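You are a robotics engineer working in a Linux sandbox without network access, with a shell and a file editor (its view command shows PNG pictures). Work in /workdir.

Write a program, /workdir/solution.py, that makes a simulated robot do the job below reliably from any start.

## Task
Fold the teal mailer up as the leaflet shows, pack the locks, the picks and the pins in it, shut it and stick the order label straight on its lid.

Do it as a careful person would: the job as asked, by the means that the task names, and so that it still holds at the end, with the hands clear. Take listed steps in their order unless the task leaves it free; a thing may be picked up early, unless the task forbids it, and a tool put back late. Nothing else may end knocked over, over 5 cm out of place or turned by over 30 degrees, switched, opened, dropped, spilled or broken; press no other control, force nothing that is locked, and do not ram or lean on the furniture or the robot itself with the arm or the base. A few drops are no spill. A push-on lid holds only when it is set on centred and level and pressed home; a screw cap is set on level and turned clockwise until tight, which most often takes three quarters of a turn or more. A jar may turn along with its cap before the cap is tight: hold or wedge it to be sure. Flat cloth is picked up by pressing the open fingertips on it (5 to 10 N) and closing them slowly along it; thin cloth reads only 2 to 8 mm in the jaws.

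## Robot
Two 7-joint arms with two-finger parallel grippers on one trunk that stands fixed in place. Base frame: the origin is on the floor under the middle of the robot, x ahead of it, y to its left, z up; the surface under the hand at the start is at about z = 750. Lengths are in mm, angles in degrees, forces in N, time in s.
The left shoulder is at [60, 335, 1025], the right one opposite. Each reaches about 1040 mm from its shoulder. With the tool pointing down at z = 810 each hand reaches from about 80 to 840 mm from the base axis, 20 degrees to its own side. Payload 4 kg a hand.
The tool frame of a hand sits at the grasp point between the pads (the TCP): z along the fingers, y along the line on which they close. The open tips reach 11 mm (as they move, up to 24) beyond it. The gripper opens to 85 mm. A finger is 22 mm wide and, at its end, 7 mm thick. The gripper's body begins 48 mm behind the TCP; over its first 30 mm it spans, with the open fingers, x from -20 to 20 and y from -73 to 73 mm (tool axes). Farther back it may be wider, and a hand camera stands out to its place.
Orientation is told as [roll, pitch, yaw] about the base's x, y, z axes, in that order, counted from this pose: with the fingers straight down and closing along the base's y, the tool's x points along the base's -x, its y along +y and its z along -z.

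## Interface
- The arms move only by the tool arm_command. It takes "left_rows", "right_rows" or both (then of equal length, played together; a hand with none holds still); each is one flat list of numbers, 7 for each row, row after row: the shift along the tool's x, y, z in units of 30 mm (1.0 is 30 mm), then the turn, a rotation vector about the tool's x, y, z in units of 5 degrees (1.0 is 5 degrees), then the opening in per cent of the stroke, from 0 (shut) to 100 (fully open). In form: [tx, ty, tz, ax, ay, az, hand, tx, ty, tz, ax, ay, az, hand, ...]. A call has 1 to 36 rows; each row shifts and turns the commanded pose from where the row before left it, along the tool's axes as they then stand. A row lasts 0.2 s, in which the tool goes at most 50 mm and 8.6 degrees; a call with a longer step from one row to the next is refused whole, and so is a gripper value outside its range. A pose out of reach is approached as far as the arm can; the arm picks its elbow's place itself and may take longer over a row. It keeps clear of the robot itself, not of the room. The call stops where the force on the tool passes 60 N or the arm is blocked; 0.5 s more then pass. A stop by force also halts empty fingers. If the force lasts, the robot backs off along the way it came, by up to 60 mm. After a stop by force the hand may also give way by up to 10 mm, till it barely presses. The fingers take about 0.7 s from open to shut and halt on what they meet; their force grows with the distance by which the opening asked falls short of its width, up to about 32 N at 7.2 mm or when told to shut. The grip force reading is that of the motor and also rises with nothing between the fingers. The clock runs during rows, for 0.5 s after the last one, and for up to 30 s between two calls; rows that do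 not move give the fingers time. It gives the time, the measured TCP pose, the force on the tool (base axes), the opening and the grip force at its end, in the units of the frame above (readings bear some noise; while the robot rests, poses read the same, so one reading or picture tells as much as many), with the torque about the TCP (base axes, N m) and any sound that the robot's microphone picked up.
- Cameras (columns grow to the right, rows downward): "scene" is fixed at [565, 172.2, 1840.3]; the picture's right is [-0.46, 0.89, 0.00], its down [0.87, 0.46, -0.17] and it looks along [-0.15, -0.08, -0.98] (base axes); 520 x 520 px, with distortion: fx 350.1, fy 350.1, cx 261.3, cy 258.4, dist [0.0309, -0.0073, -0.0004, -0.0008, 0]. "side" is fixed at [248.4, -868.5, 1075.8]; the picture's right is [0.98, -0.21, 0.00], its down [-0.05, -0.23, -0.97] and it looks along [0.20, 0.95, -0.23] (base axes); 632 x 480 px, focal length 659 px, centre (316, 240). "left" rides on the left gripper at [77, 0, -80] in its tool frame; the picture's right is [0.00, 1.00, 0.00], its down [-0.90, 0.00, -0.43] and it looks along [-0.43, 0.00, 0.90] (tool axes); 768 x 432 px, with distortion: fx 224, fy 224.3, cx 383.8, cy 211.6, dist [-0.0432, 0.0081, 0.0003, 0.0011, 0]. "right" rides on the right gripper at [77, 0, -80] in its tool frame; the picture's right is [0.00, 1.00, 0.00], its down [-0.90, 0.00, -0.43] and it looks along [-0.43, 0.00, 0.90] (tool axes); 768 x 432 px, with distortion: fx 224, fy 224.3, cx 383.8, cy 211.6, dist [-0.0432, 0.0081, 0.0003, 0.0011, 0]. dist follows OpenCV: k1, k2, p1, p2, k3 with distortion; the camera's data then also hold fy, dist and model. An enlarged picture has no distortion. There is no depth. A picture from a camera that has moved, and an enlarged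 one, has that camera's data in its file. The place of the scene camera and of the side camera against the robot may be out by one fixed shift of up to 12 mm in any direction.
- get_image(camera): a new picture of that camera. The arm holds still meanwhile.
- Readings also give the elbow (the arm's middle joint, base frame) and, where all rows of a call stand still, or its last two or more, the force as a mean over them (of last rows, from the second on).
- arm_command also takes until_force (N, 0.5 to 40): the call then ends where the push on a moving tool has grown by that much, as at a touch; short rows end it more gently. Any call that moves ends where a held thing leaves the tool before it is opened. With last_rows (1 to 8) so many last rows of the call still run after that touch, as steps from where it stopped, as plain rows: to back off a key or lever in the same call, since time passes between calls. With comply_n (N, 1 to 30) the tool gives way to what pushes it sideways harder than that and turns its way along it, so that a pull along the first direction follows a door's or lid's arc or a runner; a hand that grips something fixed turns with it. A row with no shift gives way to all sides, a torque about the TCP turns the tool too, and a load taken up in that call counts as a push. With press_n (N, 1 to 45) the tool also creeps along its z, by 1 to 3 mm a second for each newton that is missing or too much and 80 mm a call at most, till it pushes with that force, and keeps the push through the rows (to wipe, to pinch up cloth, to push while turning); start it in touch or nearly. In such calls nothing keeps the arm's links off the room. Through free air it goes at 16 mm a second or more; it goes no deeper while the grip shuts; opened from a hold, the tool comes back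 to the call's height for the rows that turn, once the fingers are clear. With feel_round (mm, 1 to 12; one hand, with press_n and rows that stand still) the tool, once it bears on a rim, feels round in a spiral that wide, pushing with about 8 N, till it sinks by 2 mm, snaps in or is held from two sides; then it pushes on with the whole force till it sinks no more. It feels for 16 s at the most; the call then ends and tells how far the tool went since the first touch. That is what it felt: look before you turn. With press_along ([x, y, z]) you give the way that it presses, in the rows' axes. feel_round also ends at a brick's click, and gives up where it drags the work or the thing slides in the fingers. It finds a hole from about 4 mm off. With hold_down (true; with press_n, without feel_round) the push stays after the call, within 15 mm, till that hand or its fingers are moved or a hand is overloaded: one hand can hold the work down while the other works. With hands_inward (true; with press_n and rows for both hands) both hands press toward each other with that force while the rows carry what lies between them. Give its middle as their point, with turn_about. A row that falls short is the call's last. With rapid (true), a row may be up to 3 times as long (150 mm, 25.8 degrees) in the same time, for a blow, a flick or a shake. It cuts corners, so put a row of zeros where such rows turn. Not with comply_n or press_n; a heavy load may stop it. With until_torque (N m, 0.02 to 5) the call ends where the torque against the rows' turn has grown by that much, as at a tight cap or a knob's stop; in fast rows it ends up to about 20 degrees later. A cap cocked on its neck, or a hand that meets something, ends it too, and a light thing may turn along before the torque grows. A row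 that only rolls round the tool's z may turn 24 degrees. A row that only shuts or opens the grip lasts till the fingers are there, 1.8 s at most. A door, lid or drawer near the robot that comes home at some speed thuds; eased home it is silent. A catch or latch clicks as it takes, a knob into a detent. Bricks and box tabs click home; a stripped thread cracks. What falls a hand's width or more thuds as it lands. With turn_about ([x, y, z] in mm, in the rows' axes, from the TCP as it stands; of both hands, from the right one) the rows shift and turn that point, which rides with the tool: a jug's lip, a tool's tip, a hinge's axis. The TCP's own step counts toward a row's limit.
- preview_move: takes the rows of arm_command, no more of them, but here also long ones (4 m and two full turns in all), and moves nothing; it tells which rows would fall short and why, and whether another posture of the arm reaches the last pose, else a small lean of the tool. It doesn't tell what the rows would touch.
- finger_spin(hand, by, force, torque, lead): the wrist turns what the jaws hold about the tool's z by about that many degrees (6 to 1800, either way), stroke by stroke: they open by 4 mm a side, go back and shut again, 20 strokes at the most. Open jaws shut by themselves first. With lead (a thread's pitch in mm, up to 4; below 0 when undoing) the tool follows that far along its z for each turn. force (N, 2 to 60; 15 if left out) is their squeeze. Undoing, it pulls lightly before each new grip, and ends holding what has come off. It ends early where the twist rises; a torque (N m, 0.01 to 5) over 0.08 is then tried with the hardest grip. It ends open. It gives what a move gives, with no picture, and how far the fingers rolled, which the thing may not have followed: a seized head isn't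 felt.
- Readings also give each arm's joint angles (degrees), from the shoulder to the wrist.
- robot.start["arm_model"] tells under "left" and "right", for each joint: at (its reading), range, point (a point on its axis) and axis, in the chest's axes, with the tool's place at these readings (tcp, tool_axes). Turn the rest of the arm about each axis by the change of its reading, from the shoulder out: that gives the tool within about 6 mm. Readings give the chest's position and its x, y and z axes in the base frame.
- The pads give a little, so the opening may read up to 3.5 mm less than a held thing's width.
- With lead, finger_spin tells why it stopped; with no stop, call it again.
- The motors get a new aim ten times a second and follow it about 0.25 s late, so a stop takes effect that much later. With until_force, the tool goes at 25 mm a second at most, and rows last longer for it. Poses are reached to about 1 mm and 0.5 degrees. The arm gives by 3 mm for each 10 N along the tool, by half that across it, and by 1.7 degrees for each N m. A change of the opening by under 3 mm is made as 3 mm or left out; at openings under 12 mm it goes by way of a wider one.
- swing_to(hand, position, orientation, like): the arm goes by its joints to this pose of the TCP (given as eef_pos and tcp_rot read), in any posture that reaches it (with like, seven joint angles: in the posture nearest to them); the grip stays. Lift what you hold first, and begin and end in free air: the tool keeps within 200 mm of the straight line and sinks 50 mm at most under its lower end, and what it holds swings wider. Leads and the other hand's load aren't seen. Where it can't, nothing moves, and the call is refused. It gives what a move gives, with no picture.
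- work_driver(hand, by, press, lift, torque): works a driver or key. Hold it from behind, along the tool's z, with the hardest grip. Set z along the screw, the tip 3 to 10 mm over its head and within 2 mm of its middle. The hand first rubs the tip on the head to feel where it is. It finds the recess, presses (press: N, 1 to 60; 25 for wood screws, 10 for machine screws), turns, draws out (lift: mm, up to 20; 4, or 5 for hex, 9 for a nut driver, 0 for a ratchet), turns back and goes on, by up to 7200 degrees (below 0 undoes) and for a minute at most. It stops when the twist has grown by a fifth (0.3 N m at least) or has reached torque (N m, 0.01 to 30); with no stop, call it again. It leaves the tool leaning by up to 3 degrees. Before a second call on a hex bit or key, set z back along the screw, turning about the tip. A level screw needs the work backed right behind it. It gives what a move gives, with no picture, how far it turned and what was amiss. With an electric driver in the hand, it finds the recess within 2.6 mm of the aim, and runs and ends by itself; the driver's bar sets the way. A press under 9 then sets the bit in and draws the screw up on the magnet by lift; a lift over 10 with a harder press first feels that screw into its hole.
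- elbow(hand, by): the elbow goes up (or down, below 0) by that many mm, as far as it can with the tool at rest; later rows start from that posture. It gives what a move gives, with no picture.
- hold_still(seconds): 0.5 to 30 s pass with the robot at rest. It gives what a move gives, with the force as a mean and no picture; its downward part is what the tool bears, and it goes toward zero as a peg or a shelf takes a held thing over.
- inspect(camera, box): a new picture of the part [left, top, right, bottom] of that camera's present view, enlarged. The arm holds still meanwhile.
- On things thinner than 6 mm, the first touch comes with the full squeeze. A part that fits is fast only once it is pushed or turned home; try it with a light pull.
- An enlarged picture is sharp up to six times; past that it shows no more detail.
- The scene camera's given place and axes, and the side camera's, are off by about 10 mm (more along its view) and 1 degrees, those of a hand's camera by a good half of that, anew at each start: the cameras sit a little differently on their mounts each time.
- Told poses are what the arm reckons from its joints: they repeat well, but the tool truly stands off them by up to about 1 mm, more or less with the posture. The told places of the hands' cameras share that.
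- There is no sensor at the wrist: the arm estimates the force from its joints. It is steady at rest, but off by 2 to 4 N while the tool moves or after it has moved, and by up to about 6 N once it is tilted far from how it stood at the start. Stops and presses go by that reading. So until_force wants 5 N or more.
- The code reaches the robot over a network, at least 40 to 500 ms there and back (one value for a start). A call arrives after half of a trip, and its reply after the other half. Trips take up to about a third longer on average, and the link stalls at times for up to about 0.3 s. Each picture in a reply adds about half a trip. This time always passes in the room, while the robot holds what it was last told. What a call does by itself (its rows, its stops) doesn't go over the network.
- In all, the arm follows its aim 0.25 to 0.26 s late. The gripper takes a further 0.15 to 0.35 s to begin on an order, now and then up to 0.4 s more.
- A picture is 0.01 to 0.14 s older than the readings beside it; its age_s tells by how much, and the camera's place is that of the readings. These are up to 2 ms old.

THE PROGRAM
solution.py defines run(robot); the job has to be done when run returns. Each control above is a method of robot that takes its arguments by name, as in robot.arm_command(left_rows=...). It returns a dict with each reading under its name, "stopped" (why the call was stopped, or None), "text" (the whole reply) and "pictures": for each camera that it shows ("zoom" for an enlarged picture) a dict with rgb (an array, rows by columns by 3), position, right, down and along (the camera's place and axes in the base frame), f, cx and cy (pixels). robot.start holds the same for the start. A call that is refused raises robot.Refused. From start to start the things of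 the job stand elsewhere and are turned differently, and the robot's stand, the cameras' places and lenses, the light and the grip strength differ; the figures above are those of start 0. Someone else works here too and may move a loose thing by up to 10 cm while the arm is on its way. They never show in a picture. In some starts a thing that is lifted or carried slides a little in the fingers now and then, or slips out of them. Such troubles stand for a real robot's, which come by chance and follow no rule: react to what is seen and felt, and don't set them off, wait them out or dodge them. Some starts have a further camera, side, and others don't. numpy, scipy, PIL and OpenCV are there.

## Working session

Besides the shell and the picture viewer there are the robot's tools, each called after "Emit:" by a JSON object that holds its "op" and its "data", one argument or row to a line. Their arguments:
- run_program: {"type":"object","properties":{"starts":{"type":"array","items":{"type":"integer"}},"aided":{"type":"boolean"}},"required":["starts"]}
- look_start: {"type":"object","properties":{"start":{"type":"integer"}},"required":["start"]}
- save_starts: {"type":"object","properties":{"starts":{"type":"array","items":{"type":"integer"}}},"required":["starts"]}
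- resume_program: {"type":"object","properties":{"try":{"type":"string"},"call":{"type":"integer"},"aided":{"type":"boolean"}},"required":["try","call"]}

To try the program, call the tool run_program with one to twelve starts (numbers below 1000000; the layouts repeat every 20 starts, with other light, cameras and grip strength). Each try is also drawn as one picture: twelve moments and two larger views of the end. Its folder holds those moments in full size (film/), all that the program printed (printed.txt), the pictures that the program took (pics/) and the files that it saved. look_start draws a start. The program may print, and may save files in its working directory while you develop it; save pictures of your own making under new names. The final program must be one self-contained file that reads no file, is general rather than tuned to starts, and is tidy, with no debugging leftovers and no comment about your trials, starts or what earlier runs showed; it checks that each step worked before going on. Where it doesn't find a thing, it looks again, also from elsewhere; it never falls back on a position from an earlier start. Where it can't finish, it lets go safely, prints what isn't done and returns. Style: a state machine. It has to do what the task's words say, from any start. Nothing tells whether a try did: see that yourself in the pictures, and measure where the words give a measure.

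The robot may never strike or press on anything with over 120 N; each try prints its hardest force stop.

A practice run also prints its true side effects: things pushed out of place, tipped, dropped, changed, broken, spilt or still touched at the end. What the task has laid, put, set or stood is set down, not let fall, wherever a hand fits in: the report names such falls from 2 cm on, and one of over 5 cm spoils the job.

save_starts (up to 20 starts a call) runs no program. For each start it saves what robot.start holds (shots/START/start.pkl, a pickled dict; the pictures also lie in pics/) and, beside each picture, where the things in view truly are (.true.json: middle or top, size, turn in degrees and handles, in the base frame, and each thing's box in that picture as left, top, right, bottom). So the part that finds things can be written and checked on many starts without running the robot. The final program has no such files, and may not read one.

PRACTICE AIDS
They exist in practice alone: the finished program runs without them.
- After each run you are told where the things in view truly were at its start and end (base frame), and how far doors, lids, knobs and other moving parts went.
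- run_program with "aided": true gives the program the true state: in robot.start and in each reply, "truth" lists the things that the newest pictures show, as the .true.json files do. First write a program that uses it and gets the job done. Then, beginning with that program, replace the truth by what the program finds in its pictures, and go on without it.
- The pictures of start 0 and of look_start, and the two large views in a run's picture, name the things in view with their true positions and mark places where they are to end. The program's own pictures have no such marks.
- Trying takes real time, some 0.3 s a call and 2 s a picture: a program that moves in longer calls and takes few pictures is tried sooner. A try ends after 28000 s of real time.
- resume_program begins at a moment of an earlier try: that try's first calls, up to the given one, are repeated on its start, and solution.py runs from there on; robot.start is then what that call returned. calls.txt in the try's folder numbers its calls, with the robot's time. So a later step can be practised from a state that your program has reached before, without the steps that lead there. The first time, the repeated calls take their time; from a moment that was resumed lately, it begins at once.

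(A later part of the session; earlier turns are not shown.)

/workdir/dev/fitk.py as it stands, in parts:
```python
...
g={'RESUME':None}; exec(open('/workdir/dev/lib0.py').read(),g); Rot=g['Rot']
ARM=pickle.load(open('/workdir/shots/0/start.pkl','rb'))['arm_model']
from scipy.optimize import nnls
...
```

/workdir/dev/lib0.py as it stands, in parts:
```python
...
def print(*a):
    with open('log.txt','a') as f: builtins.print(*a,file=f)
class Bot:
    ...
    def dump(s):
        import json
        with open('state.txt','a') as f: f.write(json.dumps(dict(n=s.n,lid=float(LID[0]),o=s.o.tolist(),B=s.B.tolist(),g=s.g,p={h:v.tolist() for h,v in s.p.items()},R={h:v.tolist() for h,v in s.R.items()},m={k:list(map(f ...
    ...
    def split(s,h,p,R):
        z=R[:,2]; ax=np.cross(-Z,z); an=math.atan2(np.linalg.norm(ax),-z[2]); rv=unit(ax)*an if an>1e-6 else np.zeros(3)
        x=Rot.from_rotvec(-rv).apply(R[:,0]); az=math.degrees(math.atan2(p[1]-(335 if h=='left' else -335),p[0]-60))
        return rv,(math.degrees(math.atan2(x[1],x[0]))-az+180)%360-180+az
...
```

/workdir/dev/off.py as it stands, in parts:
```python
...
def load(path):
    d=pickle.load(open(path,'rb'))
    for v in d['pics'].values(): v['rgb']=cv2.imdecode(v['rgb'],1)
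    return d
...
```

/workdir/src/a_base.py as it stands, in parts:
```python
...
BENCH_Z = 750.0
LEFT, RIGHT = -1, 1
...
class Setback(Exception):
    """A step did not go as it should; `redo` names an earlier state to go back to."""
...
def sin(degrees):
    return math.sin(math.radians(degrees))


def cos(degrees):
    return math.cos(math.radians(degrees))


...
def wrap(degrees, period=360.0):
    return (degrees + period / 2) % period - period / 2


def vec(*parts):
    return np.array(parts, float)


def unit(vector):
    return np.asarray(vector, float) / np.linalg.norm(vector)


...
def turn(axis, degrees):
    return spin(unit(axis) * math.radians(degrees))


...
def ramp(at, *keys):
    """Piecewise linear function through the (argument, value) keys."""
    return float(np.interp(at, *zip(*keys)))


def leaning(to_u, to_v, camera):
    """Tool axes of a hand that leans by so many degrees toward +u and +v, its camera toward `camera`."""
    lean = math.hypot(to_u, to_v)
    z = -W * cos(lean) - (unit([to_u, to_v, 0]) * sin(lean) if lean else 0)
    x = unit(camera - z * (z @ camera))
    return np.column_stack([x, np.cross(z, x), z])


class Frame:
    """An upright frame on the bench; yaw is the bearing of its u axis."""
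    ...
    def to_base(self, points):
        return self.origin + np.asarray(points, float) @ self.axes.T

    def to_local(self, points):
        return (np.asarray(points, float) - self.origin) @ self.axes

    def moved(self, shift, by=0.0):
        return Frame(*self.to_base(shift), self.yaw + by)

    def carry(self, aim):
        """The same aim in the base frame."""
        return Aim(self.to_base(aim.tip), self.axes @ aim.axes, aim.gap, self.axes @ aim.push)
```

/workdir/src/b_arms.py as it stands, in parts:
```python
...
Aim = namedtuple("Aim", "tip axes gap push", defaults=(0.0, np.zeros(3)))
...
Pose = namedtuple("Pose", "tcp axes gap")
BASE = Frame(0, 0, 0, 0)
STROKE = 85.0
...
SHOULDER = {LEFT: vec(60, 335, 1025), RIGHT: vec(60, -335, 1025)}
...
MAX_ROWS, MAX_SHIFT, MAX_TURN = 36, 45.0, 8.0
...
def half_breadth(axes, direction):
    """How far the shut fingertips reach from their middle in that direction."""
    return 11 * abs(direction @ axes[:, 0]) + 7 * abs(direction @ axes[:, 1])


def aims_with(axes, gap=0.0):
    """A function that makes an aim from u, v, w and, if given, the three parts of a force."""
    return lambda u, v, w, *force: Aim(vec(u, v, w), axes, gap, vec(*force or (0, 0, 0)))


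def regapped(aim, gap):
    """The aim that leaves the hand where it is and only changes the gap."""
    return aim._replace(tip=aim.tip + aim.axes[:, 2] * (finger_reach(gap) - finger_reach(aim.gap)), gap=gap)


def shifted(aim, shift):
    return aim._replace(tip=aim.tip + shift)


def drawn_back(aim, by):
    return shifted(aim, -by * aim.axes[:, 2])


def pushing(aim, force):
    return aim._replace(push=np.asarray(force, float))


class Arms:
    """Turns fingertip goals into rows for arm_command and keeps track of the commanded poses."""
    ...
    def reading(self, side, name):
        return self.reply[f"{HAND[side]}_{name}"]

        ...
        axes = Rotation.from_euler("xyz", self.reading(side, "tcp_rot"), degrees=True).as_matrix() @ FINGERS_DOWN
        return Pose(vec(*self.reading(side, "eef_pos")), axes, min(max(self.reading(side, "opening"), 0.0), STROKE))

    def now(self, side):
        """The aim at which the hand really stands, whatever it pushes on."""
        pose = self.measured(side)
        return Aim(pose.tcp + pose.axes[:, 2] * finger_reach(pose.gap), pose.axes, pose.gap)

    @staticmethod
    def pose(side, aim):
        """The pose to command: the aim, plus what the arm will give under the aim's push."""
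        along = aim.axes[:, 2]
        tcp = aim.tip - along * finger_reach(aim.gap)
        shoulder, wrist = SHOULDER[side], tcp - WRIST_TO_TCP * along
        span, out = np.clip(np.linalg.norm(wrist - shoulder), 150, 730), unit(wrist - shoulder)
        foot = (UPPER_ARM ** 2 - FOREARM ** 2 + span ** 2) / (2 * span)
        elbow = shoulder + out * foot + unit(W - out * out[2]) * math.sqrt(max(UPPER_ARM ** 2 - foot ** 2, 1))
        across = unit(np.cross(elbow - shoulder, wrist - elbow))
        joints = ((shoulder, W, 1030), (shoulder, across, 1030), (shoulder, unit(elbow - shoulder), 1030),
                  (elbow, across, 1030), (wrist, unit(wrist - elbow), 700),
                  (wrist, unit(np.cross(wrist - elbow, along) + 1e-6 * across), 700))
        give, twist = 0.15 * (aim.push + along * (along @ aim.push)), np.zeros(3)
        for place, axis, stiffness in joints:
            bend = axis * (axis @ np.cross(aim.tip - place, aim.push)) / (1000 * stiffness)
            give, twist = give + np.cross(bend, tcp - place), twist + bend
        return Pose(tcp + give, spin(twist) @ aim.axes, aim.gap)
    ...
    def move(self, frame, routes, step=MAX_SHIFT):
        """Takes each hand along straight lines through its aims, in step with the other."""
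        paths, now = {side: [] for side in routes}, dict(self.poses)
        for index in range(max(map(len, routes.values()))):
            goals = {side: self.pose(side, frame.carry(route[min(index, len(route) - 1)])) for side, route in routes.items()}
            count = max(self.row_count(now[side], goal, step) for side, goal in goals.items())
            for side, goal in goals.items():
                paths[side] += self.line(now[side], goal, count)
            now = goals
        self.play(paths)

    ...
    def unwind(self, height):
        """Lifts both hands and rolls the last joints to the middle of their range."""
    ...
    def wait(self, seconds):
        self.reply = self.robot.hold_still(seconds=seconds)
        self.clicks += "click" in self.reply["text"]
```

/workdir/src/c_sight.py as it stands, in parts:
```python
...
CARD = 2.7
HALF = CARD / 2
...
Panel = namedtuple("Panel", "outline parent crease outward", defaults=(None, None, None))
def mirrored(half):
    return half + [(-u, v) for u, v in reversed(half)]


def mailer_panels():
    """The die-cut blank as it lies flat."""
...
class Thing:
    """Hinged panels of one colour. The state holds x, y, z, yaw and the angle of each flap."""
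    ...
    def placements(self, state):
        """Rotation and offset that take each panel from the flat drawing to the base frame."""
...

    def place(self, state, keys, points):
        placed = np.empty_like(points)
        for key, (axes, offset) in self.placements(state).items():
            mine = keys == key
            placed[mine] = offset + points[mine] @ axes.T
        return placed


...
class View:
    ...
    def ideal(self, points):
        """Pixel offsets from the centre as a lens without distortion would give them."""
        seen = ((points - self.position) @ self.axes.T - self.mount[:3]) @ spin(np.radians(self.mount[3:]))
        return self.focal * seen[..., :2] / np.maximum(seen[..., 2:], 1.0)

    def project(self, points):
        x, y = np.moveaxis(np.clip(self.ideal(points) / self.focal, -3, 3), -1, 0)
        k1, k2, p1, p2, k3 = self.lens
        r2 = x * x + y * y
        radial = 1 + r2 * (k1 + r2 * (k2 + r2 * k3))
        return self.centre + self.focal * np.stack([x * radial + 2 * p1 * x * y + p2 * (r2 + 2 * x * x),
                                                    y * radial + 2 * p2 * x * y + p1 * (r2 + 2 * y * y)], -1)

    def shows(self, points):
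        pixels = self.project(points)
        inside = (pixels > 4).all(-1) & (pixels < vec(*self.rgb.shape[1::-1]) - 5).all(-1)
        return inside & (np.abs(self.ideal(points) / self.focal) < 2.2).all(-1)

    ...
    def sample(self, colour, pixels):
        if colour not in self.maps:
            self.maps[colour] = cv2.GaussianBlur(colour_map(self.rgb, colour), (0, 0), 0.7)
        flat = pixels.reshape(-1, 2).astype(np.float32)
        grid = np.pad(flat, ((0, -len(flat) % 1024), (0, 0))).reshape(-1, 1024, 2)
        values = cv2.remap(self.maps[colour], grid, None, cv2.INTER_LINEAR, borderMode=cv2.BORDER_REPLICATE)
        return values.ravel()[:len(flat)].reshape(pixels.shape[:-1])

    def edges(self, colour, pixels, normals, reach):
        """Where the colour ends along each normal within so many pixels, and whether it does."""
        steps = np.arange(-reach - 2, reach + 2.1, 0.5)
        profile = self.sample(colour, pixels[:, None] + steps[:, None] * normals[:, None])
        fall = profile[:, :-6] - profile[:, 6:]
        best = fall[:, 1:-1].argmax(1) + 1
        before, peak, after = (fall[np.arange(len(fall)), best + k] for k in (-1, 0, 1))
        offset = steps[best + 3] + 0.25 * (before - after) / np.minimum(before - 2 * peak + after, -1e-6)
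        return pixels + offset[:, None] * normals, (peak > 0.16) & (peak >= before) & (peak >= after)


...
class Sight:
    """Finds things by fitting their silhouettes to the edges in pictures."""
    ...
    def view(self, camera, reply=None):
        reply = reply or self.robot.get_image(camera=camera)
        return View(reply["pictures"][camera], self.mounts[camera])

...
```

```bash
cd /workdir; python3 - <<'E'
p='src/a_base.py'; s=open(p).read()
s=s.replace('''    def carry(self, aim):
        """The same aim in the base frame."""
        return Aim(self.to_base(aim.tip), self.axes @ aim.axes, aim.gap, self.axes @ aim.push)
''','''    def aim_to_base(self, aim):
        return Aim(self.to_base(aim.tip), self.axes @ aim.axes, aim.gap, self.axes @ aim.push)

    def aim_to_local(self, aim):
        return Aim(self.to_local(aim.tip), self.axes.T @ aim.axes, aim.gap, self.axes.T @ aim.push)
''')
open(p,'w').write(s)
p='src/b_arms.py'; s=open(p).read()
s=s.replace('frame.carry(','frame.aim_to_base(')
open(p,'w').write(s)

p='src/c_sight.py'; s=open(p).read()
s=s.replace('''    def edges(self, colour, pixels, normals, reach):''','''    def evidence(self, colour):
        """A half-size picture without distortion: +1 on the colour, -1 off it, 0 where it is too dark to tell."""
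        if (colour, "evidence") not in self.maps:
            height, width = self.rgb.shape[:2]
            flat = np.stack(np.meshgrid(np.arange(0, width, 2), np.arange(0, height, 2)), -1) - self.centre
            pixels = self.distorted(flat)
            lit = self.sample("bright", pixels) > math.log(40) / 2.2
            self.maps[colour, "evidence"] = np.where(self.sample(colour, pixels) > 0.22, 1.0, -1.0 * lit)
        return self.maps[colour, "evidence"]

    def edges(self, colour, pixels, normals, reach):''')
s=s.replace('''    def project(self, points):
        x, y = np.moveaxis(np.clip(self.ideal(points) / self.focal, -3, 3), -1, 0)
''','''    def project(self, points):
        return self.distorted(self.ideal(points))

    def distorted(self, offsets):
        x, y = np.moveaxis(np.clip(offsets / self.focal, -3, 3), -1, 0)
''')
s=s.replace('''    def place(self, state, keys, points):''','''    def cover(self, view):
        """Which pixels of the view's half-size picture the thing covers."""
        mask = np.zeros(view.evidence(self.colour).shape, np.uint8)
        for key, (axes, offset) in self.placements(self.state).items():
            corners = (view.ideal(offset + self.corners[key] @ axes.T) + view.centre) / 2
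            cv2.fillConvexPoly(mask, np.round(np.clip(corners, -4000, 4000) * 8).astype(np.int32), 1, shift=3)
        return mask > 0

    def place(self, state, keys, points):''')
s=s.replace('''    @staticmethod
    def search(''','''    @staticmethod
    def scan(thing, views, name, values, expected):
        """Sets one angle to the value at which the thing best covers its colour; in doubt, near the expected one."""
        def merit(value):
            thing.state[name] = value
            return sum(view.evidence(thing.colour)[thing.cover(view)].sum() for view in views) - 0.5 * abs(value - expected)
        thing.state[name] = float(max(values, key=merit))

    @staticmethod
    def search(''')
open(p,'w').write(s)
E
cat > src/d_job.py <<'E'
# ---------------------------------------------------------------- the job

AHEAD = -90.0  # yaw of a frame whose v axis points away from the robot
BLANK_MIDDLE = vec(0, 74, 0)
WALL_V, WALL_U, WALL_HEIGHT = 51.5, 85.3, 55.5
LABEL_TO_BLANK = vec(-322, 62, 0)  # from the label on its feeder to where the blank's middle has room all round
FEEDER_HEIGHT = 75.0

# A hand that keeps hold of the mailer, and the way by which it can leave; both in the base frame.
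Hold = namedtuple("Hold", "aim way_out")


def resting(axes):
    """The height of the fingertips' middle when they rest on flat card."""
    return CARD + half_breadth(axes, W)


class Worker:
    """What all steps share: the arms, the eyes and what is known of the mailer."""

    def __init__(self, robot):
        self.robot, self.arms, self.sight = robot, Arms(robot), Sight(robot)
        self.box = Thing("mailer", "teal", mailer_panels(), CARD)
        self.label = Thing("label", "bright", {"face": Panel(mirrored([(45, -33), (45, 33)]))}, spacing=4)
        self.holds, self.attempt, self.place = {}, 0, None

    def move(self, routes, step=MAX_SHIFT):
        self.arms.move(self.box.frame, routes, step)

    def fly(self, aims, height=110):
        self.arms.fly(self.box.frame, aims, height)

    def tip(self, side):
        return self.box.frame.to_local(self.arms.now(side).tip)

    def angle(self, flap):
        return self.box.state[flap]

    def keep(self, side, aim, *way_out):
        frame = self.box.frame
        self.holds[side] = Hold(frame.aim_to_base(aim), [frame.aim_to_base(step) for step in way_out])

    def held(self, side):
        return self.box.frame.aim_to_local(self.holds[side].aim)

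    def let_go(self, side):
        if side in self.holds:
            self.arms.move(BASE, {side: self.holds.pop(side).way_out}, 20)

    def feel(self, side, aim, others=None):
        """Pushes the fingertips on what should be at the aim and returns how far off it really is."""
        offset, pushed = np.zeros(3), np.abs(aim.push) > 0.1
        for _ in range(4):
            self.move({side: [shifted(aim, offset)], **(others or {})}, 4)
            miss = (self.tip(side) - aim.tip - offset) * pushed
            offset = offset + miss
            if np.linalg.norm(offset) > 7:
                break
            if np.abs(miss).max() < 0.6:
                return offset
        raise Setback("the fingers did not meet the card where it was seen")

    def look(self, height=150):
        """Pictures from both hands; the free ones first go up beside the mailer."""
        stances = {side: Aim(vec(165 * side, -40, height), leaning(35 * side, 0, -side * U), STROKE)
                   for side in HAND if side not in self.holds}
        if stances:
            self.arms.fly(Frame(*self.box.frame.origin, AHEAD), stances, height)
        return [self.sight.view(hand) for hand in HAND.values()]

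    def observe(self, expected=None):
        """Finds the mailer anew, and the angles of the flaps that should now stand about as expected."""
        box, expected = self.box, expected or {}
        box.state.update(expected)
        bent = {flap: 4 for flap in list(box.panels)[1:] if abs(box.state[flap]) > 3}
        doubts = {"x": 5, "y": 5, "yaw": 3, **bent, **dict.fromkeys(expected, 8)}
        before, views = dict(box.state), self.look()
        for radius, swing in ((0, 0), (30, 20), (130, 48)):
            box.state.update(before)
            if radius:
                self.sight.search(box, views, radius, np.arange(-swing, swing + 1, 4), 3 + radius / 40)
            for flap, angle in [*expected.items()] * 2:
                self.sight.scan(box, views, flap, np.arange(0, 131, 5), angle)
            if self.sight.fit(box, views, doubts, (8, 4, 2)) > 0.55:
                return
        box.state.update(before)
        raise Setback("the mailer is not in sight")

    def check(self, flap, low, high):
        if not low <= self.angle(flap) <= high:
            raise Setback(f"the {flap} flap stands at {self.angle(flap):.0f} degrees")


class Finder(Worker):
    """Finding the blank and the label, and putting the blank where it can be worked on."""

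    def find_blank(self):
        """Fits the flat blank to views from several sides, which also shows how the cameras sit on the hands."""
        pictures = self.robot.start if self.attempt == 0 else self.robot.get_image(camera="scene")
        views = [self.sight.view(camera, pictures) for camera in self.sight.mounts if camera in pictures["pictures"]]
        middle = Frame(*self.sight.densest(views, "teal", BENCH_Z), AHEAD)
        self.arms.unwind(320)
        views = []
        for u, v, w, lean, camera in ((150, 0, 240 + 30 * self.attempt, 0, V), (130, -30, 140, 0, U), (150, -30, 120, 35, -U)):
            self.arms.fly(middle, {side: Aim(vec(u * side, v, w), leaning(lean * side, 0, camera * (side, 1, 1)), STROKE)
                                   for side in HAND}, w)
            views += [self.sight.view(hand) for hand in HAND.values()]
        self.box.frame = Frame(*self.sight.densest(views[:2], "teal", BENCH_Z), AHEAD).moved(-45 * V)
        turns = np.arange(-48, 49, 4) if self.attempt == 0 else np.arange(-180, 180, 4)
        self.sight.search(self.box, views[:2], 70, turns, 7, 45 * V)
        if self.sight.fit(self.box, views, {"x": 20, "y": 20, "yaw": 10}, (12, 6, 3, 2), HAND.values()) < 0.55:
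            raise Setback("the blank is not in sight")

    def find_label(self):
        """Looks for the label on its feeder, to the right of the blank."""
        middle = Frame(*self.box.frame.to_base(BLANK_MIDDLE), AHEAD)
        self.label.frame = middle.moved(FEEDER_HEIGHT * W - LABEL_TO_BLANK + 30 * U)
        self.locate_label(90 + 50 * self.attempt)
        self.place = Frame(*self.label.frame.origin[:2], BENCH_Z, self.label.frame.yaw).moved(LABEL_TO_BLANK - BLANK_MIDDLE)

    def locate_label(self, radius):
        frame, views = self.label.frame, []
        for u, lean in ((-20, 10), (110, 45)):
            self.arms.fly(frame, {RIGHT: Aim(vec(u + 50, 10, 30 + radius / 2), leaning(lean, 0, -U), STROKE)}, 150)
            views.append(self.sight.view("right"))
        self.sight.search(self.label, views, radius, np.arange(-9, 10, 3), 3)
        if self.sight.fit(self.label, views, {"x": 5, "y": 5, "z": 3, "yaw": 4}) < 0.5:
            self.label.frame = frame
            raise Setback("the label is not in sight")

    def square_up(self):
        """Drags the blank to its working place with two fingers pressed on it."""
        upright = leaning(0, 0, V)
        finger = aims_with(upright)
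        for _ in range(5):
            self.observe()
            start = self.box.frame
            shift = start.to_local(self.place.to_base(BLANK_MIDDLE)) - BLANK_MIDDLE
            twist = wrap(self.place.yaw - start.yaw)
            if np.linalg.norm(shift) < 6 and abs(twist) < 2:
                return
            self.fly({side: finger(110 * side, 30, 20) for side in HAND}, 60)
            pressed = {side: finger(110 * side, 30, resting(upright), 0, 0, -10) for side in HAND}
            self.move({side: [pressed[side]] for side in HAND}, 6)
            frames = [start.moved(BLANK_MIDDLE + shift * t, twist * t).moved(-BLANK_MIDDLE) for t in np.linspace(0, 1, 7)]
            self.arms.move(BASE, {side: [frame.aim_to_base(pressed[side]) for frame in frames] for side in HAND}, 8)
            self.box.frame = frames[-1]
            self.move({side: [finger(110 * side, 30, 30)] for side in HAND}, 15)
        raise Setback("the blank does not follow the fingers")


class Folder(Finder):
    """Folding the blank up into an open box."""

    LID_GRIP = leaning(-45, 0, U)

    def lift_edge(self, side, axes, touch, inward, force, holder):
        """Jams the fingertips against a flap's cut edge and rises with it, while the other hand holds the blank.

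        touch(angle) is the fingertips' place when the flap stands at that angle."""
        force *= 1 + 0.25 * self.attempt
        braced = {-side: [pushing(holder, holder.push - force * inward)]}
        offset = self.feel(side, Aim(touch(0) - 6 * inward, axes, 0, -3 * W))
        offset += self.feel(side, Aim(touch(0) + offset, axes, 0, force * inward - 3 * W), braced)
        self.move({side: [Aim(touch(angle) + offset, axes, 0,
                              force * inward + W * ramp(angle, (0, -3), (3, force / 4), (20, 0), (45, -3)))
                          for angle in range(0, 43, 3)], **braced}, 4)

    def fold_front(self):
        """Raises the front wall and bends it well over, so that it springs back to upright."""
        flat, upright = leaning(-40, 0, -U), leaning(0, 1, -V)
        holder, finger, low = aims_with(flat), aims_with(upright), resting(flat)

        def touch(angle):
            return vec(22, -WALL_V - 11 - 55 * cos(angle) - HALF * sin(angle), 53 * sin(angle))

        def behind(angle):
            if angle <= 90:
                return finger(22, -WALL_V - 11 - HALF - 55 * cos(angle), max(5, 55 * sin(angle) - 15))
            force = ramp(angle, (134, 4), (144, 14))
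            return finger(22, -WALL_V - 11 - HALF * sin(angle) - 42 * cos(angle), HALF - HALF * cos(angle) + 42 * sin(angle),
                          0, force * sin(angle), force * cos(angle))

        self.fly({LEFT: holder(30, -5, 25), RIGHT: finger(22, -124, 20)})
        if self.angle("front") < 15:
            self.move({LEFT: [holder(30, -5, low, 0, 0, -35)]}, 7)
            self.lift_edge(RIGHT, upright, touch, V, 13, holder(30, -5, low, 0, 0, -35))
            self.move({LEFT: [holder(30, -5, low, 0, 0, -15)], RIGHT: [finger(22, -125, 38)]}, 10)
        self.move({LEFT: [holder(30, -5, 20), holder(0, 32, 20), holder(0, 32, low), holder(0, 32, low, 0, -3, -30)],
                   RIGHT: [finger(22, -125, 5)]}, 10)
        self.move({RIGHT: [behind(angle) for angle in (*range(15, 136, 8), 138, 141, 144, 147, 150, 152)]}, 10)
        self.arms.wait(5 + 3 * self.attempt)
        self.move({RIGHT: [behind(angle) for angle in range(142, 64, -10)] + [finger(22, -110, 90)]}, 14)
        self.move({LEFT: [holder(0, 32, 20), holder(-100, 32, 150)]})
        self.observe({"front": 88})
        self.check("front", 75, 110)

    def floor_press(self, *force):
        axes = leaning(10, 0, U)
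        return Aim(vec(-15, -1, resting(axes)), axes, 0, vec(*force))

    def crease_lid(self):
        """Lifts the lid by its left wing and pushes it upright, which leaves it standing open enough to be gripped."""
        outward = unit([-0.33, 0.944, 0])
        upright = leaning(*-outward[:2], outward)

        def touch(angle):
            return vec(-97, 107 + 87.3 * cos(angle) + HALF * sin(angle), 85 * sin(angle)) + 11 * outward

        def under(u, v, w, lean):
            return Aim(vec(u, v, w), leaning(-lean, 0, outward))

        self.fly({LEFT: Aim(touch(0) + 6 * outward + 20 * W, upright), RIGHT: shifted(self.floor_press(0, 0, 0), 15 * W)})
        self.move({RIGHT: [self.floor_press(0, 0, -30)]}, 7)
        self.lift_edge(LEFT, upright, touch, -outward, 9, self.floor_press(0, 0, -30))
        self.move({LEFT: [under(-100, *key) for key in ((174, 59, 3), (162, 64, 7), (148, 68, 12), (133, 70, 16),
                                                        (118, 70, 20), (98, 68, 20))],
                   RIGHT: [self.floor_press(0, 3, -30)]}, 10)
        self.move({LEFT: [under(-104, 150, 72, 20), under(-110, 180, 90, 20), under(-115, 180, 130, 20)]}, 25)
        self.keep(RIGHT, self.floor_press(0, 0, -30), shifted(self.floor_press(0, 0, 0), 20 * W),
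                  shifted(self.floor_press(0, 0, 0), vec(60, -10, 130)))
        self.observe({"lid": 45})
        self.check("lid", 25, 80)

    def on_lid(self, wall, lean, up=58.0, gap=0.0, push=(0, 0, 0)):
        """The left hand's grip on the lid's edge, for a back wall at that angle and a lid leaning back by `lean`."""
        tilt = turn(U, -lean)
        hinge = vec(0, WALL_V + WALL_HEIGHT * cos(wall), HALF + WALL_HEIGHT * sin(wall))
        return Aim(hinge + tilt @ (-68, 0, up), tilt @ self.LID_GRIP, gap, vec(*push))

    def seat_lid_grip(self, wall, force):
        """Presses the gripped lid down on its hinge and returns how far up the lid the fingers are."""
        aim = self.on_lid(wall, 0, push=(0, 0, -force))
        self.move({LEFT: [aim]}, 4)
        if not 1.0 < self.arms.reading(LEFT, "opening") < 6:
            raise Setback("the lid is not between the fingers")
        return 58 + self.tip(LEFT)[2] - aim.tip[2]

    def keep_lid(self, lean, up):
        self.box.state.update(back=88.0, lid=2.0 - lean)
        self.keep(LEFT, self.on_lid(88, lean, up, push=(0, -1, -16)), self.on_lid(88, lean, up), self.on_lid(75, 52, up),
                  self.on_lid(72, 52, up, 34), self.on_lid(72, 52, up, 60), drawn_back(self.on_lid(72, 52, up, 60), 90))

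    def fold_back(self):
        """Grips the lid and uses it as a handle to raise the back wall and bend it well over."""
        def grip(u, v, w, gap):
            return Aim(vec(u, v, w), self.LID_GRIP, gap)

        def raising(wall):
            return self.on_lid(wall, ramp(wall, (30, 0), (90, 25), (135, 28)), up, push=(
                0, ramp(wall, (0, 0), (70, -3), (90, -4), (135, 2)), ramp(wall, (45, 1), (70, -8), (90, -18), (135, -15))))

        self.fly({LEFT: grip(-150, 140, 110, STROKE)})
        self.move({LEFT: [grip(-84, 140, 42, STROKE), grip(-76, 122, 50, 60), grip(-68, 110, 59, 25),
                          *[self.on_lid(0, 0)] * 3]}, 25)
        up = self.seat_lid_grip(0, 22)
        self.move({LEFT: [raising(wall) for wall in range(10, 91, 10)]}, 10)
        self.let_go(RIGHT)
        self.move({LEFT: [raising(wall) for wall in (100, 110, 117, 123, 129, 133)]}, 10)
        self.arms.wait(3)
        self.move({LEFT: [self.on_lid(wall, lean, up, push=(0, 0, -16)) for wall, lean in ((120, 34), (105, 42), (88, 52))]}, 10)
        self.keep_lid(52, up)
        self.observe({"back": 88})
        self.check("back", 78, 100)

    def hold_lid(self):
        """Takes the lid in the left hand, which holds the box down and its back wall upright."""
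        if LEFT in self.holds:
            return
        self.fly({LEFT: drawn_back(self.on_lid(70, 45, gap=STROKE), 110)})
        self.move({LEFT: [drawn_back(self.on_lid(70, 45, gap=STROKE), 10)]})
        self.move({LEFT: [drawn_back(self.on_lid(78, 25, gap=50), 4), self.on_lid(88, 5, gap=21), self.on_lid(88, 0, gap=14),
                          *[self.on_lid(88, 0)] * 3]}, 15)
        up = self.seat_lid_grip(88, 18)
        self.keep_lid(40, up)
        self.move({LEFT: [self.held(LEFT)]})

    def pinch(self, side, aim, way_in, down):
        """Comes down over a wall with open jaws, shuts them on it and keeps it pressed to the bench."""
        spread = aim._replace(gap=38)
        self.fly({side: shifted(spread, way_in)})
        self.move({side: [spread]}, 20)
        self.move({side: [aim._replace(gap=21), aim, aim, aim, pushing(aim, -down * W)]}, 7)
        self.keep(side, pushing(aim, -down * W), aim, regapped(aim, 38), shifted(spread, way_in))
        if self.arms.reading(side, "opening") < 1.0:
            raise Setback("the wall is not between the fingers")

    def hold_front(self):
        if RIGHT not in self.holds:
            self.pinch(RIGHT, Aim(vec(45, -WALL_V, 20), leaning(12, 0, U)), vec(20, -4, 90), 4)
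            self.box.state["front"] = 90.0

    def fold_ear(self, side, end):
        """Sweeps one ear of the front (end -1) or back (end +1) wall inward, far past square."""
        wall = "back" if end > 0 else "front"
        lean = 40 if end > 0 else 20
        axes = leaning(lean * side, 0, -end * side * U)
        up = vec(0, end * cos(self.angle(wall)), sin(self.angle(wall)))
        inward, outward = end * np.cross(U, up), side * U
        root = vec(85 * side, WALL_V * end, HALF) + up * (5 + 11 * sin(lean))

        def behind(angle):
            away = outward * sin(angle) - inward * cos(angle)
            tip = root + 33 * (outward * cos(angle) + inward * sin(angle)) + away * (HALF + half_breadth(axes, away))
            return Aim(vec(*tip[:2], max(tip[2], 6 + 11 * sin(lean))), axes)

        first = 0 if end > 0 else -25
        start = shifted(behind(first), vec(4 * side, 16 * end, 0))
        self.fly({side: drawn_back(start, 110)})
        self.move({side: [start]})
        self.move({side: [behind(angle) for angle in np.linspace(first, 158, 14)]}, 12)
        self.arms.wait(3 + 2 * self.attempt)
        self.move({side: [behind(angle) for angle in (137, 116, 95, 75)] + [drawn_back(behind(75), 60)]}, 20)

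    def fold_ears(self, side):
        if side == RIGHT:
            self.hold_lid()
        else:
            self.hold_front()
            self.let_go(LEFT)
            self.observe({"back": 68, "lid": 0})
        self.fold_ear(side, 1)
        self.fold_ear(side, -1)
        ears = [f"{HAND[side]} {wall} ear" for wall in ("back", "front")]
        self.observe(dict.fromkeys(ears, 88))
        for ear in ears:
            self.check(ear, 65, 135)

    def raise_side(self, side):
        """Lifts a side flap's end, then grips it and pulls the outer wall upright; it springs back part way."""
        if side == LEFT:
            self.hold_front()
        else:
            self.hold_lid()
            self.let_go(RIGHT)
            self.observe()
        upright = leaning(-side, 0, -side * U)
        finger, holder = aims_with(upright), pushing(self.held(-side), -14 * W)

        def touch(angle):
            return vec(side * (158 + 57 * cos(angle) + HALF * sin(angle)), -25, 55 * sin(angle))

        def grip(u, w, gap):
            return Aim(vec(side * u, -12, w), leaning(0, 0, V), gap)

        def raising(wall, gap=0):
            return grip(88 + WALL_HEIGHT * cos(wall) + ramp(wall, (0, 4.6), (90, 0)),
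                        WALL_HEIGHT * sin(wall) + ramp(wall, (0, 26), (90, 27.4)), gap)

        self.fly({side: finger(221 * side, -25, 20)})
        self.lift_edge(side, upright, touch, -side * U, 6, holder)
        self.move({side: [finger(side * u, -25, 39) for u in (190, 178, 166, 154)], -side: [holder]}, 10)
        self.move({side: [finger(205 * side, -25, 42), finger(205 * side, -25, 80)]})
        self.fly({side: grip(175, 80, 64)}, 80)
        self.move({side: [grip(175, 26, 64)]})
        self.move({side: [grip(160, 26, 38), grip(149, 26, 13), *[grip(148, 26, 0)] * 3]}, 7)
        if self.arms.reading(side, "opening") < 1.0:
            raise Setback("the side flap is not between the fingers")
        self.move({side: [raising(wall) for wall in range(10, 91, 10)]}, 10)
        self.move({side: [raising(70), raising(60, 42), raising(55, 60), grip(125, 115, 60)]}, 25)
        name = HAND[side]
        self.observe({name + " outer": 45, name + " top": 20, name + " inner": 20})
        self.check(name + " outer", 25, 80)

    def roll_side(self, side):
        """Rolls a side flap over the ears between closing jaws and presses its tab into the floor's slot."""
        name, upright = HAND[side], leaning(0, 0, V)
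        if side == RIGHT:
            self.hold_lid()
        elif RIGHT not in self.holds:
            self.pinch(RIGHT, Aim(vec(WALL_U, -12, 28), upright), 60 * W, 8)
            self.observe()

        def jaws(lean, gap, u, w):
            """Open jaws whose outer pad ends at u, w."""
            return Aim(vec(side * (u - gap / 2 * cos(lean)), -12, w + gap / 2 * sin(lean)), leaning(side * lean, 0, V), gap)

        def astride(w, gap, force=0):
            return Aim(vec(side * WALL_U, -12, w), upright, gap, -force * W)

        self.fly({side: jaws(0, 45, 215, 125)}, 125)
        self.move({side: [jaws(30, 45, 215, 100), jaws(30, 45, 205, 50)]})
        self.move({side: [jaws(*key) for key in ((30, 45, 150, 48), (30, 45, 120, 47), (30, 45, 92, 46), (20, 42, 91, 40),
                                                 (10, 40, 91, 34), (0, 38, 91, 28), (0, 25, 92, 26), (0, 15, 91, 25))]}, 9)
        self.move({side: [jaws(0, 7.5, 91, 28), *[astride(28, 7.5)] * 4]})
        for _ in range(5):
            if self.tip(side)[2] > 14:
                self.move({side: [astride(self.tip(side)[2], 7.5, 44)]}, 3)
        low = astride(self.tip(side)[2], 7.5)
        self.move({side: [low, regapped(low, 38), astride(80, 38), regapped(astride(80, 38), 0)]})
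        self.move({side: [astride(64, 0), astride(58, 0, 20)]}, 4)
        self.move({side: [astride(90, 0)]})
        self.let_go(-side)
        self.observe({name + " outer": 90, name + " top": 90, name + " inner": 90, "back": 90, "front": 90, "lid": 0})
        self.check(name + " outer", 80, 100)


E
cat > src/z_run.py <<'E'
class Job(Folder):
    """The state machine: each state does one step and checks it; a setback repeats it or an earlier one."""

    ATTEMPTS = 4

    def states(self):
        return {
            "find the blank": self.find_blank,
            "find the label": self.find_label,
            "square the blank up": self.square_up,
            "fold the front wall": self.fold_front,
            "crease the lid": self.crease_lid,
            "fold the back wall": self.fold_back,
            "fold the right ears": partial(self.fold_ears, RIGHT),
            "fold the left ears": partial(self.fold_ears, LEFT),
            "raise the left side": partial(self.raise_side, LEFT),
            "raise the right side": partial(self.raise_side, RIGHT),
            "roll the right side": partial(self.roll_side, RIGHT),
            "roll the left side": partial(self.roll_side, LEFT),
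        }


E
cat > dev/hook.py <<'E'

# ======== dev hook
import builtins as _b, sys as _sys, pickle as _pk, time as _tm
np.set_printoptions(precision=1,suppress=True,linewidth=200)
def LOG(*a):
    with open('log.txt','a') as f: _b.print(*a,file=f)
def _key(n): return n.replace('teal mailer ','').replace(' wall','').replace(' flap','')
def _short(n): return n.replace('right ','R').replace('left ','L').replace(' ','_')
class Spy:
    def __init__(s,r,n=0): s.r=r; s.start=r.start; s.Refused=r.Refused; s.n=n; s.seen={}; s.job=None; s.truth={}; s.fresh={}; s.note(r.start,'start')
    def note(s,out,name):
        t={_key(x['name']):x for x in out.get('truth') or []}; s.truth.update(t); s.fresh.update({k:s.n for k in t})
        j=s.job
        if out.get('pictures'):
            pk={k:{**v,'rgb':cv2.imencode('.png',np.asarray(v['rgb'],np.uint8))[1]} for k,v in out['pictures'].items() if k!='side'}
            _pk.dump(dict(pics=pk,truth=dict(s.truth),state=dict(j.box.state) if j else None,mounts={k:v.copy() for k,v in j.sight.mounts.items()} if j else None,where=s.where()),open(f'view{s.n:03d}.pkl','wb'))
        txt=[]
        for k,x in t.items():
            if k=='teal mailer' and j:
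                c=j.box.frame.to_local(x['centre']); st=f"box({c[0]:.0f},{c[1]:.0f},{c[2]:.0f};{wrap(x['yaw']-j.box.frame.yaw):.0f})".replace('-0','0')+(f" tilt{x['tilt']}" if x['tilt'] else '')
                key=(tuple(x['centre']),x['yaw'],x['tilt'])
                o=s.seen.get(k)
                if o is None or np.abs(np.subtract(o[0],key[0])).max()>1.5 or abs(o[1]-key[1])>1.5: txt.append(st); s.seen[k]=key
            elif 'now' in x and x['name'].startswith('teal'):
                if abs(s.seen.get(k,0)-x['now'])>=2.5: txt.append(f"{_short(k)}={x['now']:.0f}"); s.seen[k]=x['now']
            elif k in('locks','pins','picks','order label') and j:
                o=s.seen.get(k); key=(x['centre'],x['yaw'],x['tilt'])
                if o is not None and (np.abs(np.subtract(o[0],key[0])).max()>2.5 or abs(o[1]-key[1])>2.5):
                    c=j.box.frame.to_local(x['centre']); txt.append(f"{k}({c[0]:.0f},{c[1]:.0f},{c[2]:.0f};{wrap(x['yaw']-j.box.frame.yaw):.0f},t{x['tilt']:.0f})"); s.seen[k]=key
                if o is None: s.seen[k]=key
        return ' '.join(sorted(txt))
    def where(s):
        f=_sys._getframe(); out=[]
        while f:
            if isinstance(f.f_locals.get('self'),Job) and f.f_code.co_name not in('run','<lambda>','<listcomp>','move','fly','look','step','observe2'): out.append((f.f_code.co_name,f.f_lineno))
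            f=f.f_back
        return out[0][0] if out else ''
    def __getattr__(s,name):
        def call(**kw):
            out=getattr(s.r,name)(**kw); s.n+=1; j=s.job; txt=f'#{s.n} {s.where()}'
            if name=='arm_command':
                old=j.arms.reply; j.arms.reply=out
                for sd,h in HAND.items():
                    if h+'_rows' in kw:
                        t=j.tip(sd); F=j.box.frame.axes.T@out[h+'_wrist_force']; g=kw[h+'_rows'][-1]*.85
                        txt+=f" {h[0]}[{t[0]:.0f} {t[1]:.0f} {t[2]:.0f}]"+(f" F({F[0]:.0f} {F[1]:.0f} {F[2]:.0f})" if np.abs(F).max()>4.5 else '')+(f" op{out[h+'_opening']:.1f}" if out[h+'_opening']>g+.6 and g<75 else '')
                        q=out[h+'_joint angles']
                        if max(abs(q[k]) for k in (0,2,4,6))>165 or q[3]>141 or q[3]<12 or abs(q[5])>112: txt+=f' q{np.round(q).astype(int).tolist()}'
                j.arms.reply=old
            else: txt+=' '+{'get_image':'look','hold_still':'wait'}.get(name,name)
            extra=['!'+l[:190] for l in out['text'].split('\n') if not l.startswith(('left_','right_','chest','time_s','left joints','right joints'))] if name!='get_image' else []
            tr=s.note(out,name)
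            if name=='arm_command' or extra or tr: LOG(txt,'|',tr,*extra)
            return out
        return call
def _seen(job,spy,tag):
    b=job.box; x=spy.truth.get('teal mailer'); txt=f'  SEEN {tag}'
    if x:
        c=b.frame.to_local(x['centre']); txt+=f" err({c[0]:.1f},{c[1]:.1f};{wrap(x['yaw']-b.frame.yaw):.1f})"
    for k in list(b.panels)[1:]:
        t=spy.truth.get(k,{}).get('now')
        if t is not None and abs(t-b.state[k])>4: txt+=f" {_short(k)}={b.state[k]:.0f}/{t:.0f}"+('' if spy.n-spy.fresh[k]<3 else '?')
    LOG(txt)
_fit=Sight.fit
def run(robot):
    snap=_pk.loads(_SNAP) if _SNAP else None
    spy=Spy(robot,snap['n'] if snap else 0); job=Job(spy); spy.job=job
    def fit(self,thing,*a,**k):
        t0=_tm.process_time(); r=_fit(self,thing,*a,**k); tag=f'{thing.name} {r:.2f} {_tm.process_time()-t0:.1f}s'
        if thing is job.box: _seen(job,spy,tag)
        else:
            x=spy.truth.get({'label':'order label'}.get(thing.name,thing.name)); c=thing.frame.to_local(x['centre']) if x else thing.frame.origin
            LOG('  SEEN',tag,c,f"{wrap((x['yaw'] if x else 0)-thing.frame.yaw,180):.1f}")
        return r
    Sight.fit=fit
    first=None
    if snap:
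        first=snap['state']; spy.start={**robot.start,'arm_model':snap['model']}; spy.seen=snap['seen']
        job.arms.poses={k:Pose(*v) for k,v in snap['poses'].items()}
        for k,v in snap['mounts'].items(): job.sight.mounts[k][:]=v
        for t in _things(job): t.state.update(snap['things'].get(t.name,{}))
        job.holds={k:Hold(Aim(*a),[Aim(*w) for w in ws]) for k,(a,ws) in snap['holds'].items()}
        job.place=Frame(*snap['place']) if snap['place'] else None
        job.__dict__.update(snap['plain'])
    states=job.states()
    def wrapped(name,f):
        def step():
            LOG(f"== {name} #{spy.n} t={job.arms.reply['time_s']:.0f} try {job.attempt}")
            _pk.dump(dict(n=spy.n,state=name,model=spy.start['arm_model'],seen=spy.seen,poses={k:tuple(v) for k,v in job.arms.poses.items()},mounts=job.sight.mounts,things={t.name:t.state for t in _things(job)},
                holds={k:(tuple(h.aim),[tuple(w) for w in h.way_out]) for k,h in job.holds.items()},place=(*job.place.origin,job.place.yaw) if job.place else None,
                plain={k:v for k,v in job.__dict__.items() if isinstance(v,(int,float,str,list,set,tuple)) and k!='attempt'}),open(f'snap{spy.n:03d}.pkl','wb'))
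            if name==_STOP: raise SystemExit
            try: return f()
            except Setback as e:
                LOG('SETBACK',e)
                if _STRICT: raise SystemExit
                raise
        return step
    job.states=lambda:{k:wrapped(k,f) for k,f in states.items()}
    try:
        if hasattr(job,'run'): job.run(first)
        else:
            names=list(states)
            for k in names[names.index(first) if first else 0:]: job.states()[k]()
    except SystemExit: pass
    LOG('time',job.arms.reply['time_s'])
def _things(job): return [job.box,job.label,*getattr(job,'goods',{}).values()]
E
cat > dev/mk2.py <<'E'
"""mk2.py final | mk2.py [strict] [stop=state] [from=run_dir:call]"""
import sys,glob
src=''.join(open(f).read() for f in sorted(glob.glob('/workdir/src/[a-z]_*.py')))
if 'final' not in sys.argv:
    o=dict(a.split('=',1) for a in sys.argv[1:] if '=' in a); snap=b''
    if 'from' in o:
        r,n=o['from'].split(':'); snap=open(f'/workdir/runs/{r}/snap{int(n):03d}.pkl','rb').read()
    src+=f"\n_STOP={o.get('stop')!r}\n_STRICT={'strict' in sys.argv}\n_SNAP={snap!r}\n"+open('/workdir/dev/hook.py').read()
open('/workdir/solution.py','w').write(src)
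compile(src,'solution.py','exec')
E
python3 - <<'E'
p='/workdir/src/c_sight.py'; s=open(p).read()
i=s.index('    @staticmethod\n    def bench_map')
s=s[:i]+'''    @staticmethod
    def densest(views, colour, z):
        """The point of the bench around which the views show most of the colour."""
        grid = np.stack(np.meshgrid(np.arange(120, 900, 4), np.arange(-750, 800, 4), [z]), -1)[:, :, 0]
        seen = np.any([view.shows(grid) & (view.sample(colour, view.project(grid)) > 0.3) for view in views], 0)
        return grid.reshape(-1, 3)[cv2.GaussianBlur(seen.astype(np.float32), (0, 0), 20).argmax()]


'''
open(p,'w').write(s)
E
cat > dev/mock.py <<'E'
# reach analysis without the simulator
exec(open('/workdir/dev/off.py').read())
L=pickle.load(open('/workdir/dev/layouts.pkl','rb')); start=pickle.load(open('/workdir/shots/0/start.pkl','rb'))
class R: pass
rb=R(); rb.start=start
res={}
for k,d in sorted(L.items()):
    job=Job(rb); l=d['order label']; job.label.frame=Frame(*l['centre'],-90)
    job.place=Frame(*l['centre'][:2],750,-90).moved(LABEL_TO_BLANK-BLANK_MIDDLE); job.box.frame=job.place
    cur=[None]
    def play(paths):
        for s,p in paths.items():
            for q in p:
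                r=np.linalg.norm(q.tcp-310*q.axes[:,2]-SHOULDER[s]); e=res.setdefault((cur[0],s),{}).setdefault(k,[r,r]); e[0]=min(e[0],r); e[1]=max(e[1],r)
            job.arms.poses[s]=p[-1]
    job.arms.play=play; job.arms.wait=lambda t:None; job.arms.measured=lambda s:job.arms.poses[s]; job.arms.reading=lambda s,n:2.7
    job.sight.view=lambda *a:None; job.feel=lambda s,a,o=None:(job.move({s:[a]}),np.zeros(3))[1]
    job.observe=lambda e=None,**kw:(job.box.state.update(e or {}),job.look())
    job.look()
    for n,f in list(job.states().items())[3:]:
        cur[0]=n
        try: f()
        except Exception as e:
            if k==0: print(n,repr(e))
for (n,s),v in res.items():
    lo=sorted((round(e[0]),k) for k,e in v.items()); hi=max((round(e[1]),k) for k,e in v.items())
    if n and (lo[0][0]<275 or hi[0]>700): print(f'{n:22s}',HAND[s][0],' '.join(f'{r}@{k}' for r,k in lo if r<275),'| max',hi)
E
python3 dev/mock.py
```

```text
fold the front wall    r 258@2 258@17 267@7 | max (564, 12)
crease the lid         l  | max (742, 13)
fold the back wall     l  | max (746, 15)
fold the right ears    r 184@2 184@17 195@7 232@1 245@18 256@6 | max (561, 13)
fold the left ears     r 263@2 264@17 272@7 | max (495, 15)
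fold the left ears     l 216@9 229@8 240@0 257@19 267@17 269@2 | max (809, 15)
raise the left side    r 262@2 263@17 271@7 | max (486, 15)
raise the right side   l  | max (801, 15)
raise the right side   r 253@2 253@17 264@7 | max (550, 15)
roll the right side    r 266@2 266@17 | max (569, 15)
roll the right side    l  | max (812, 15)
```

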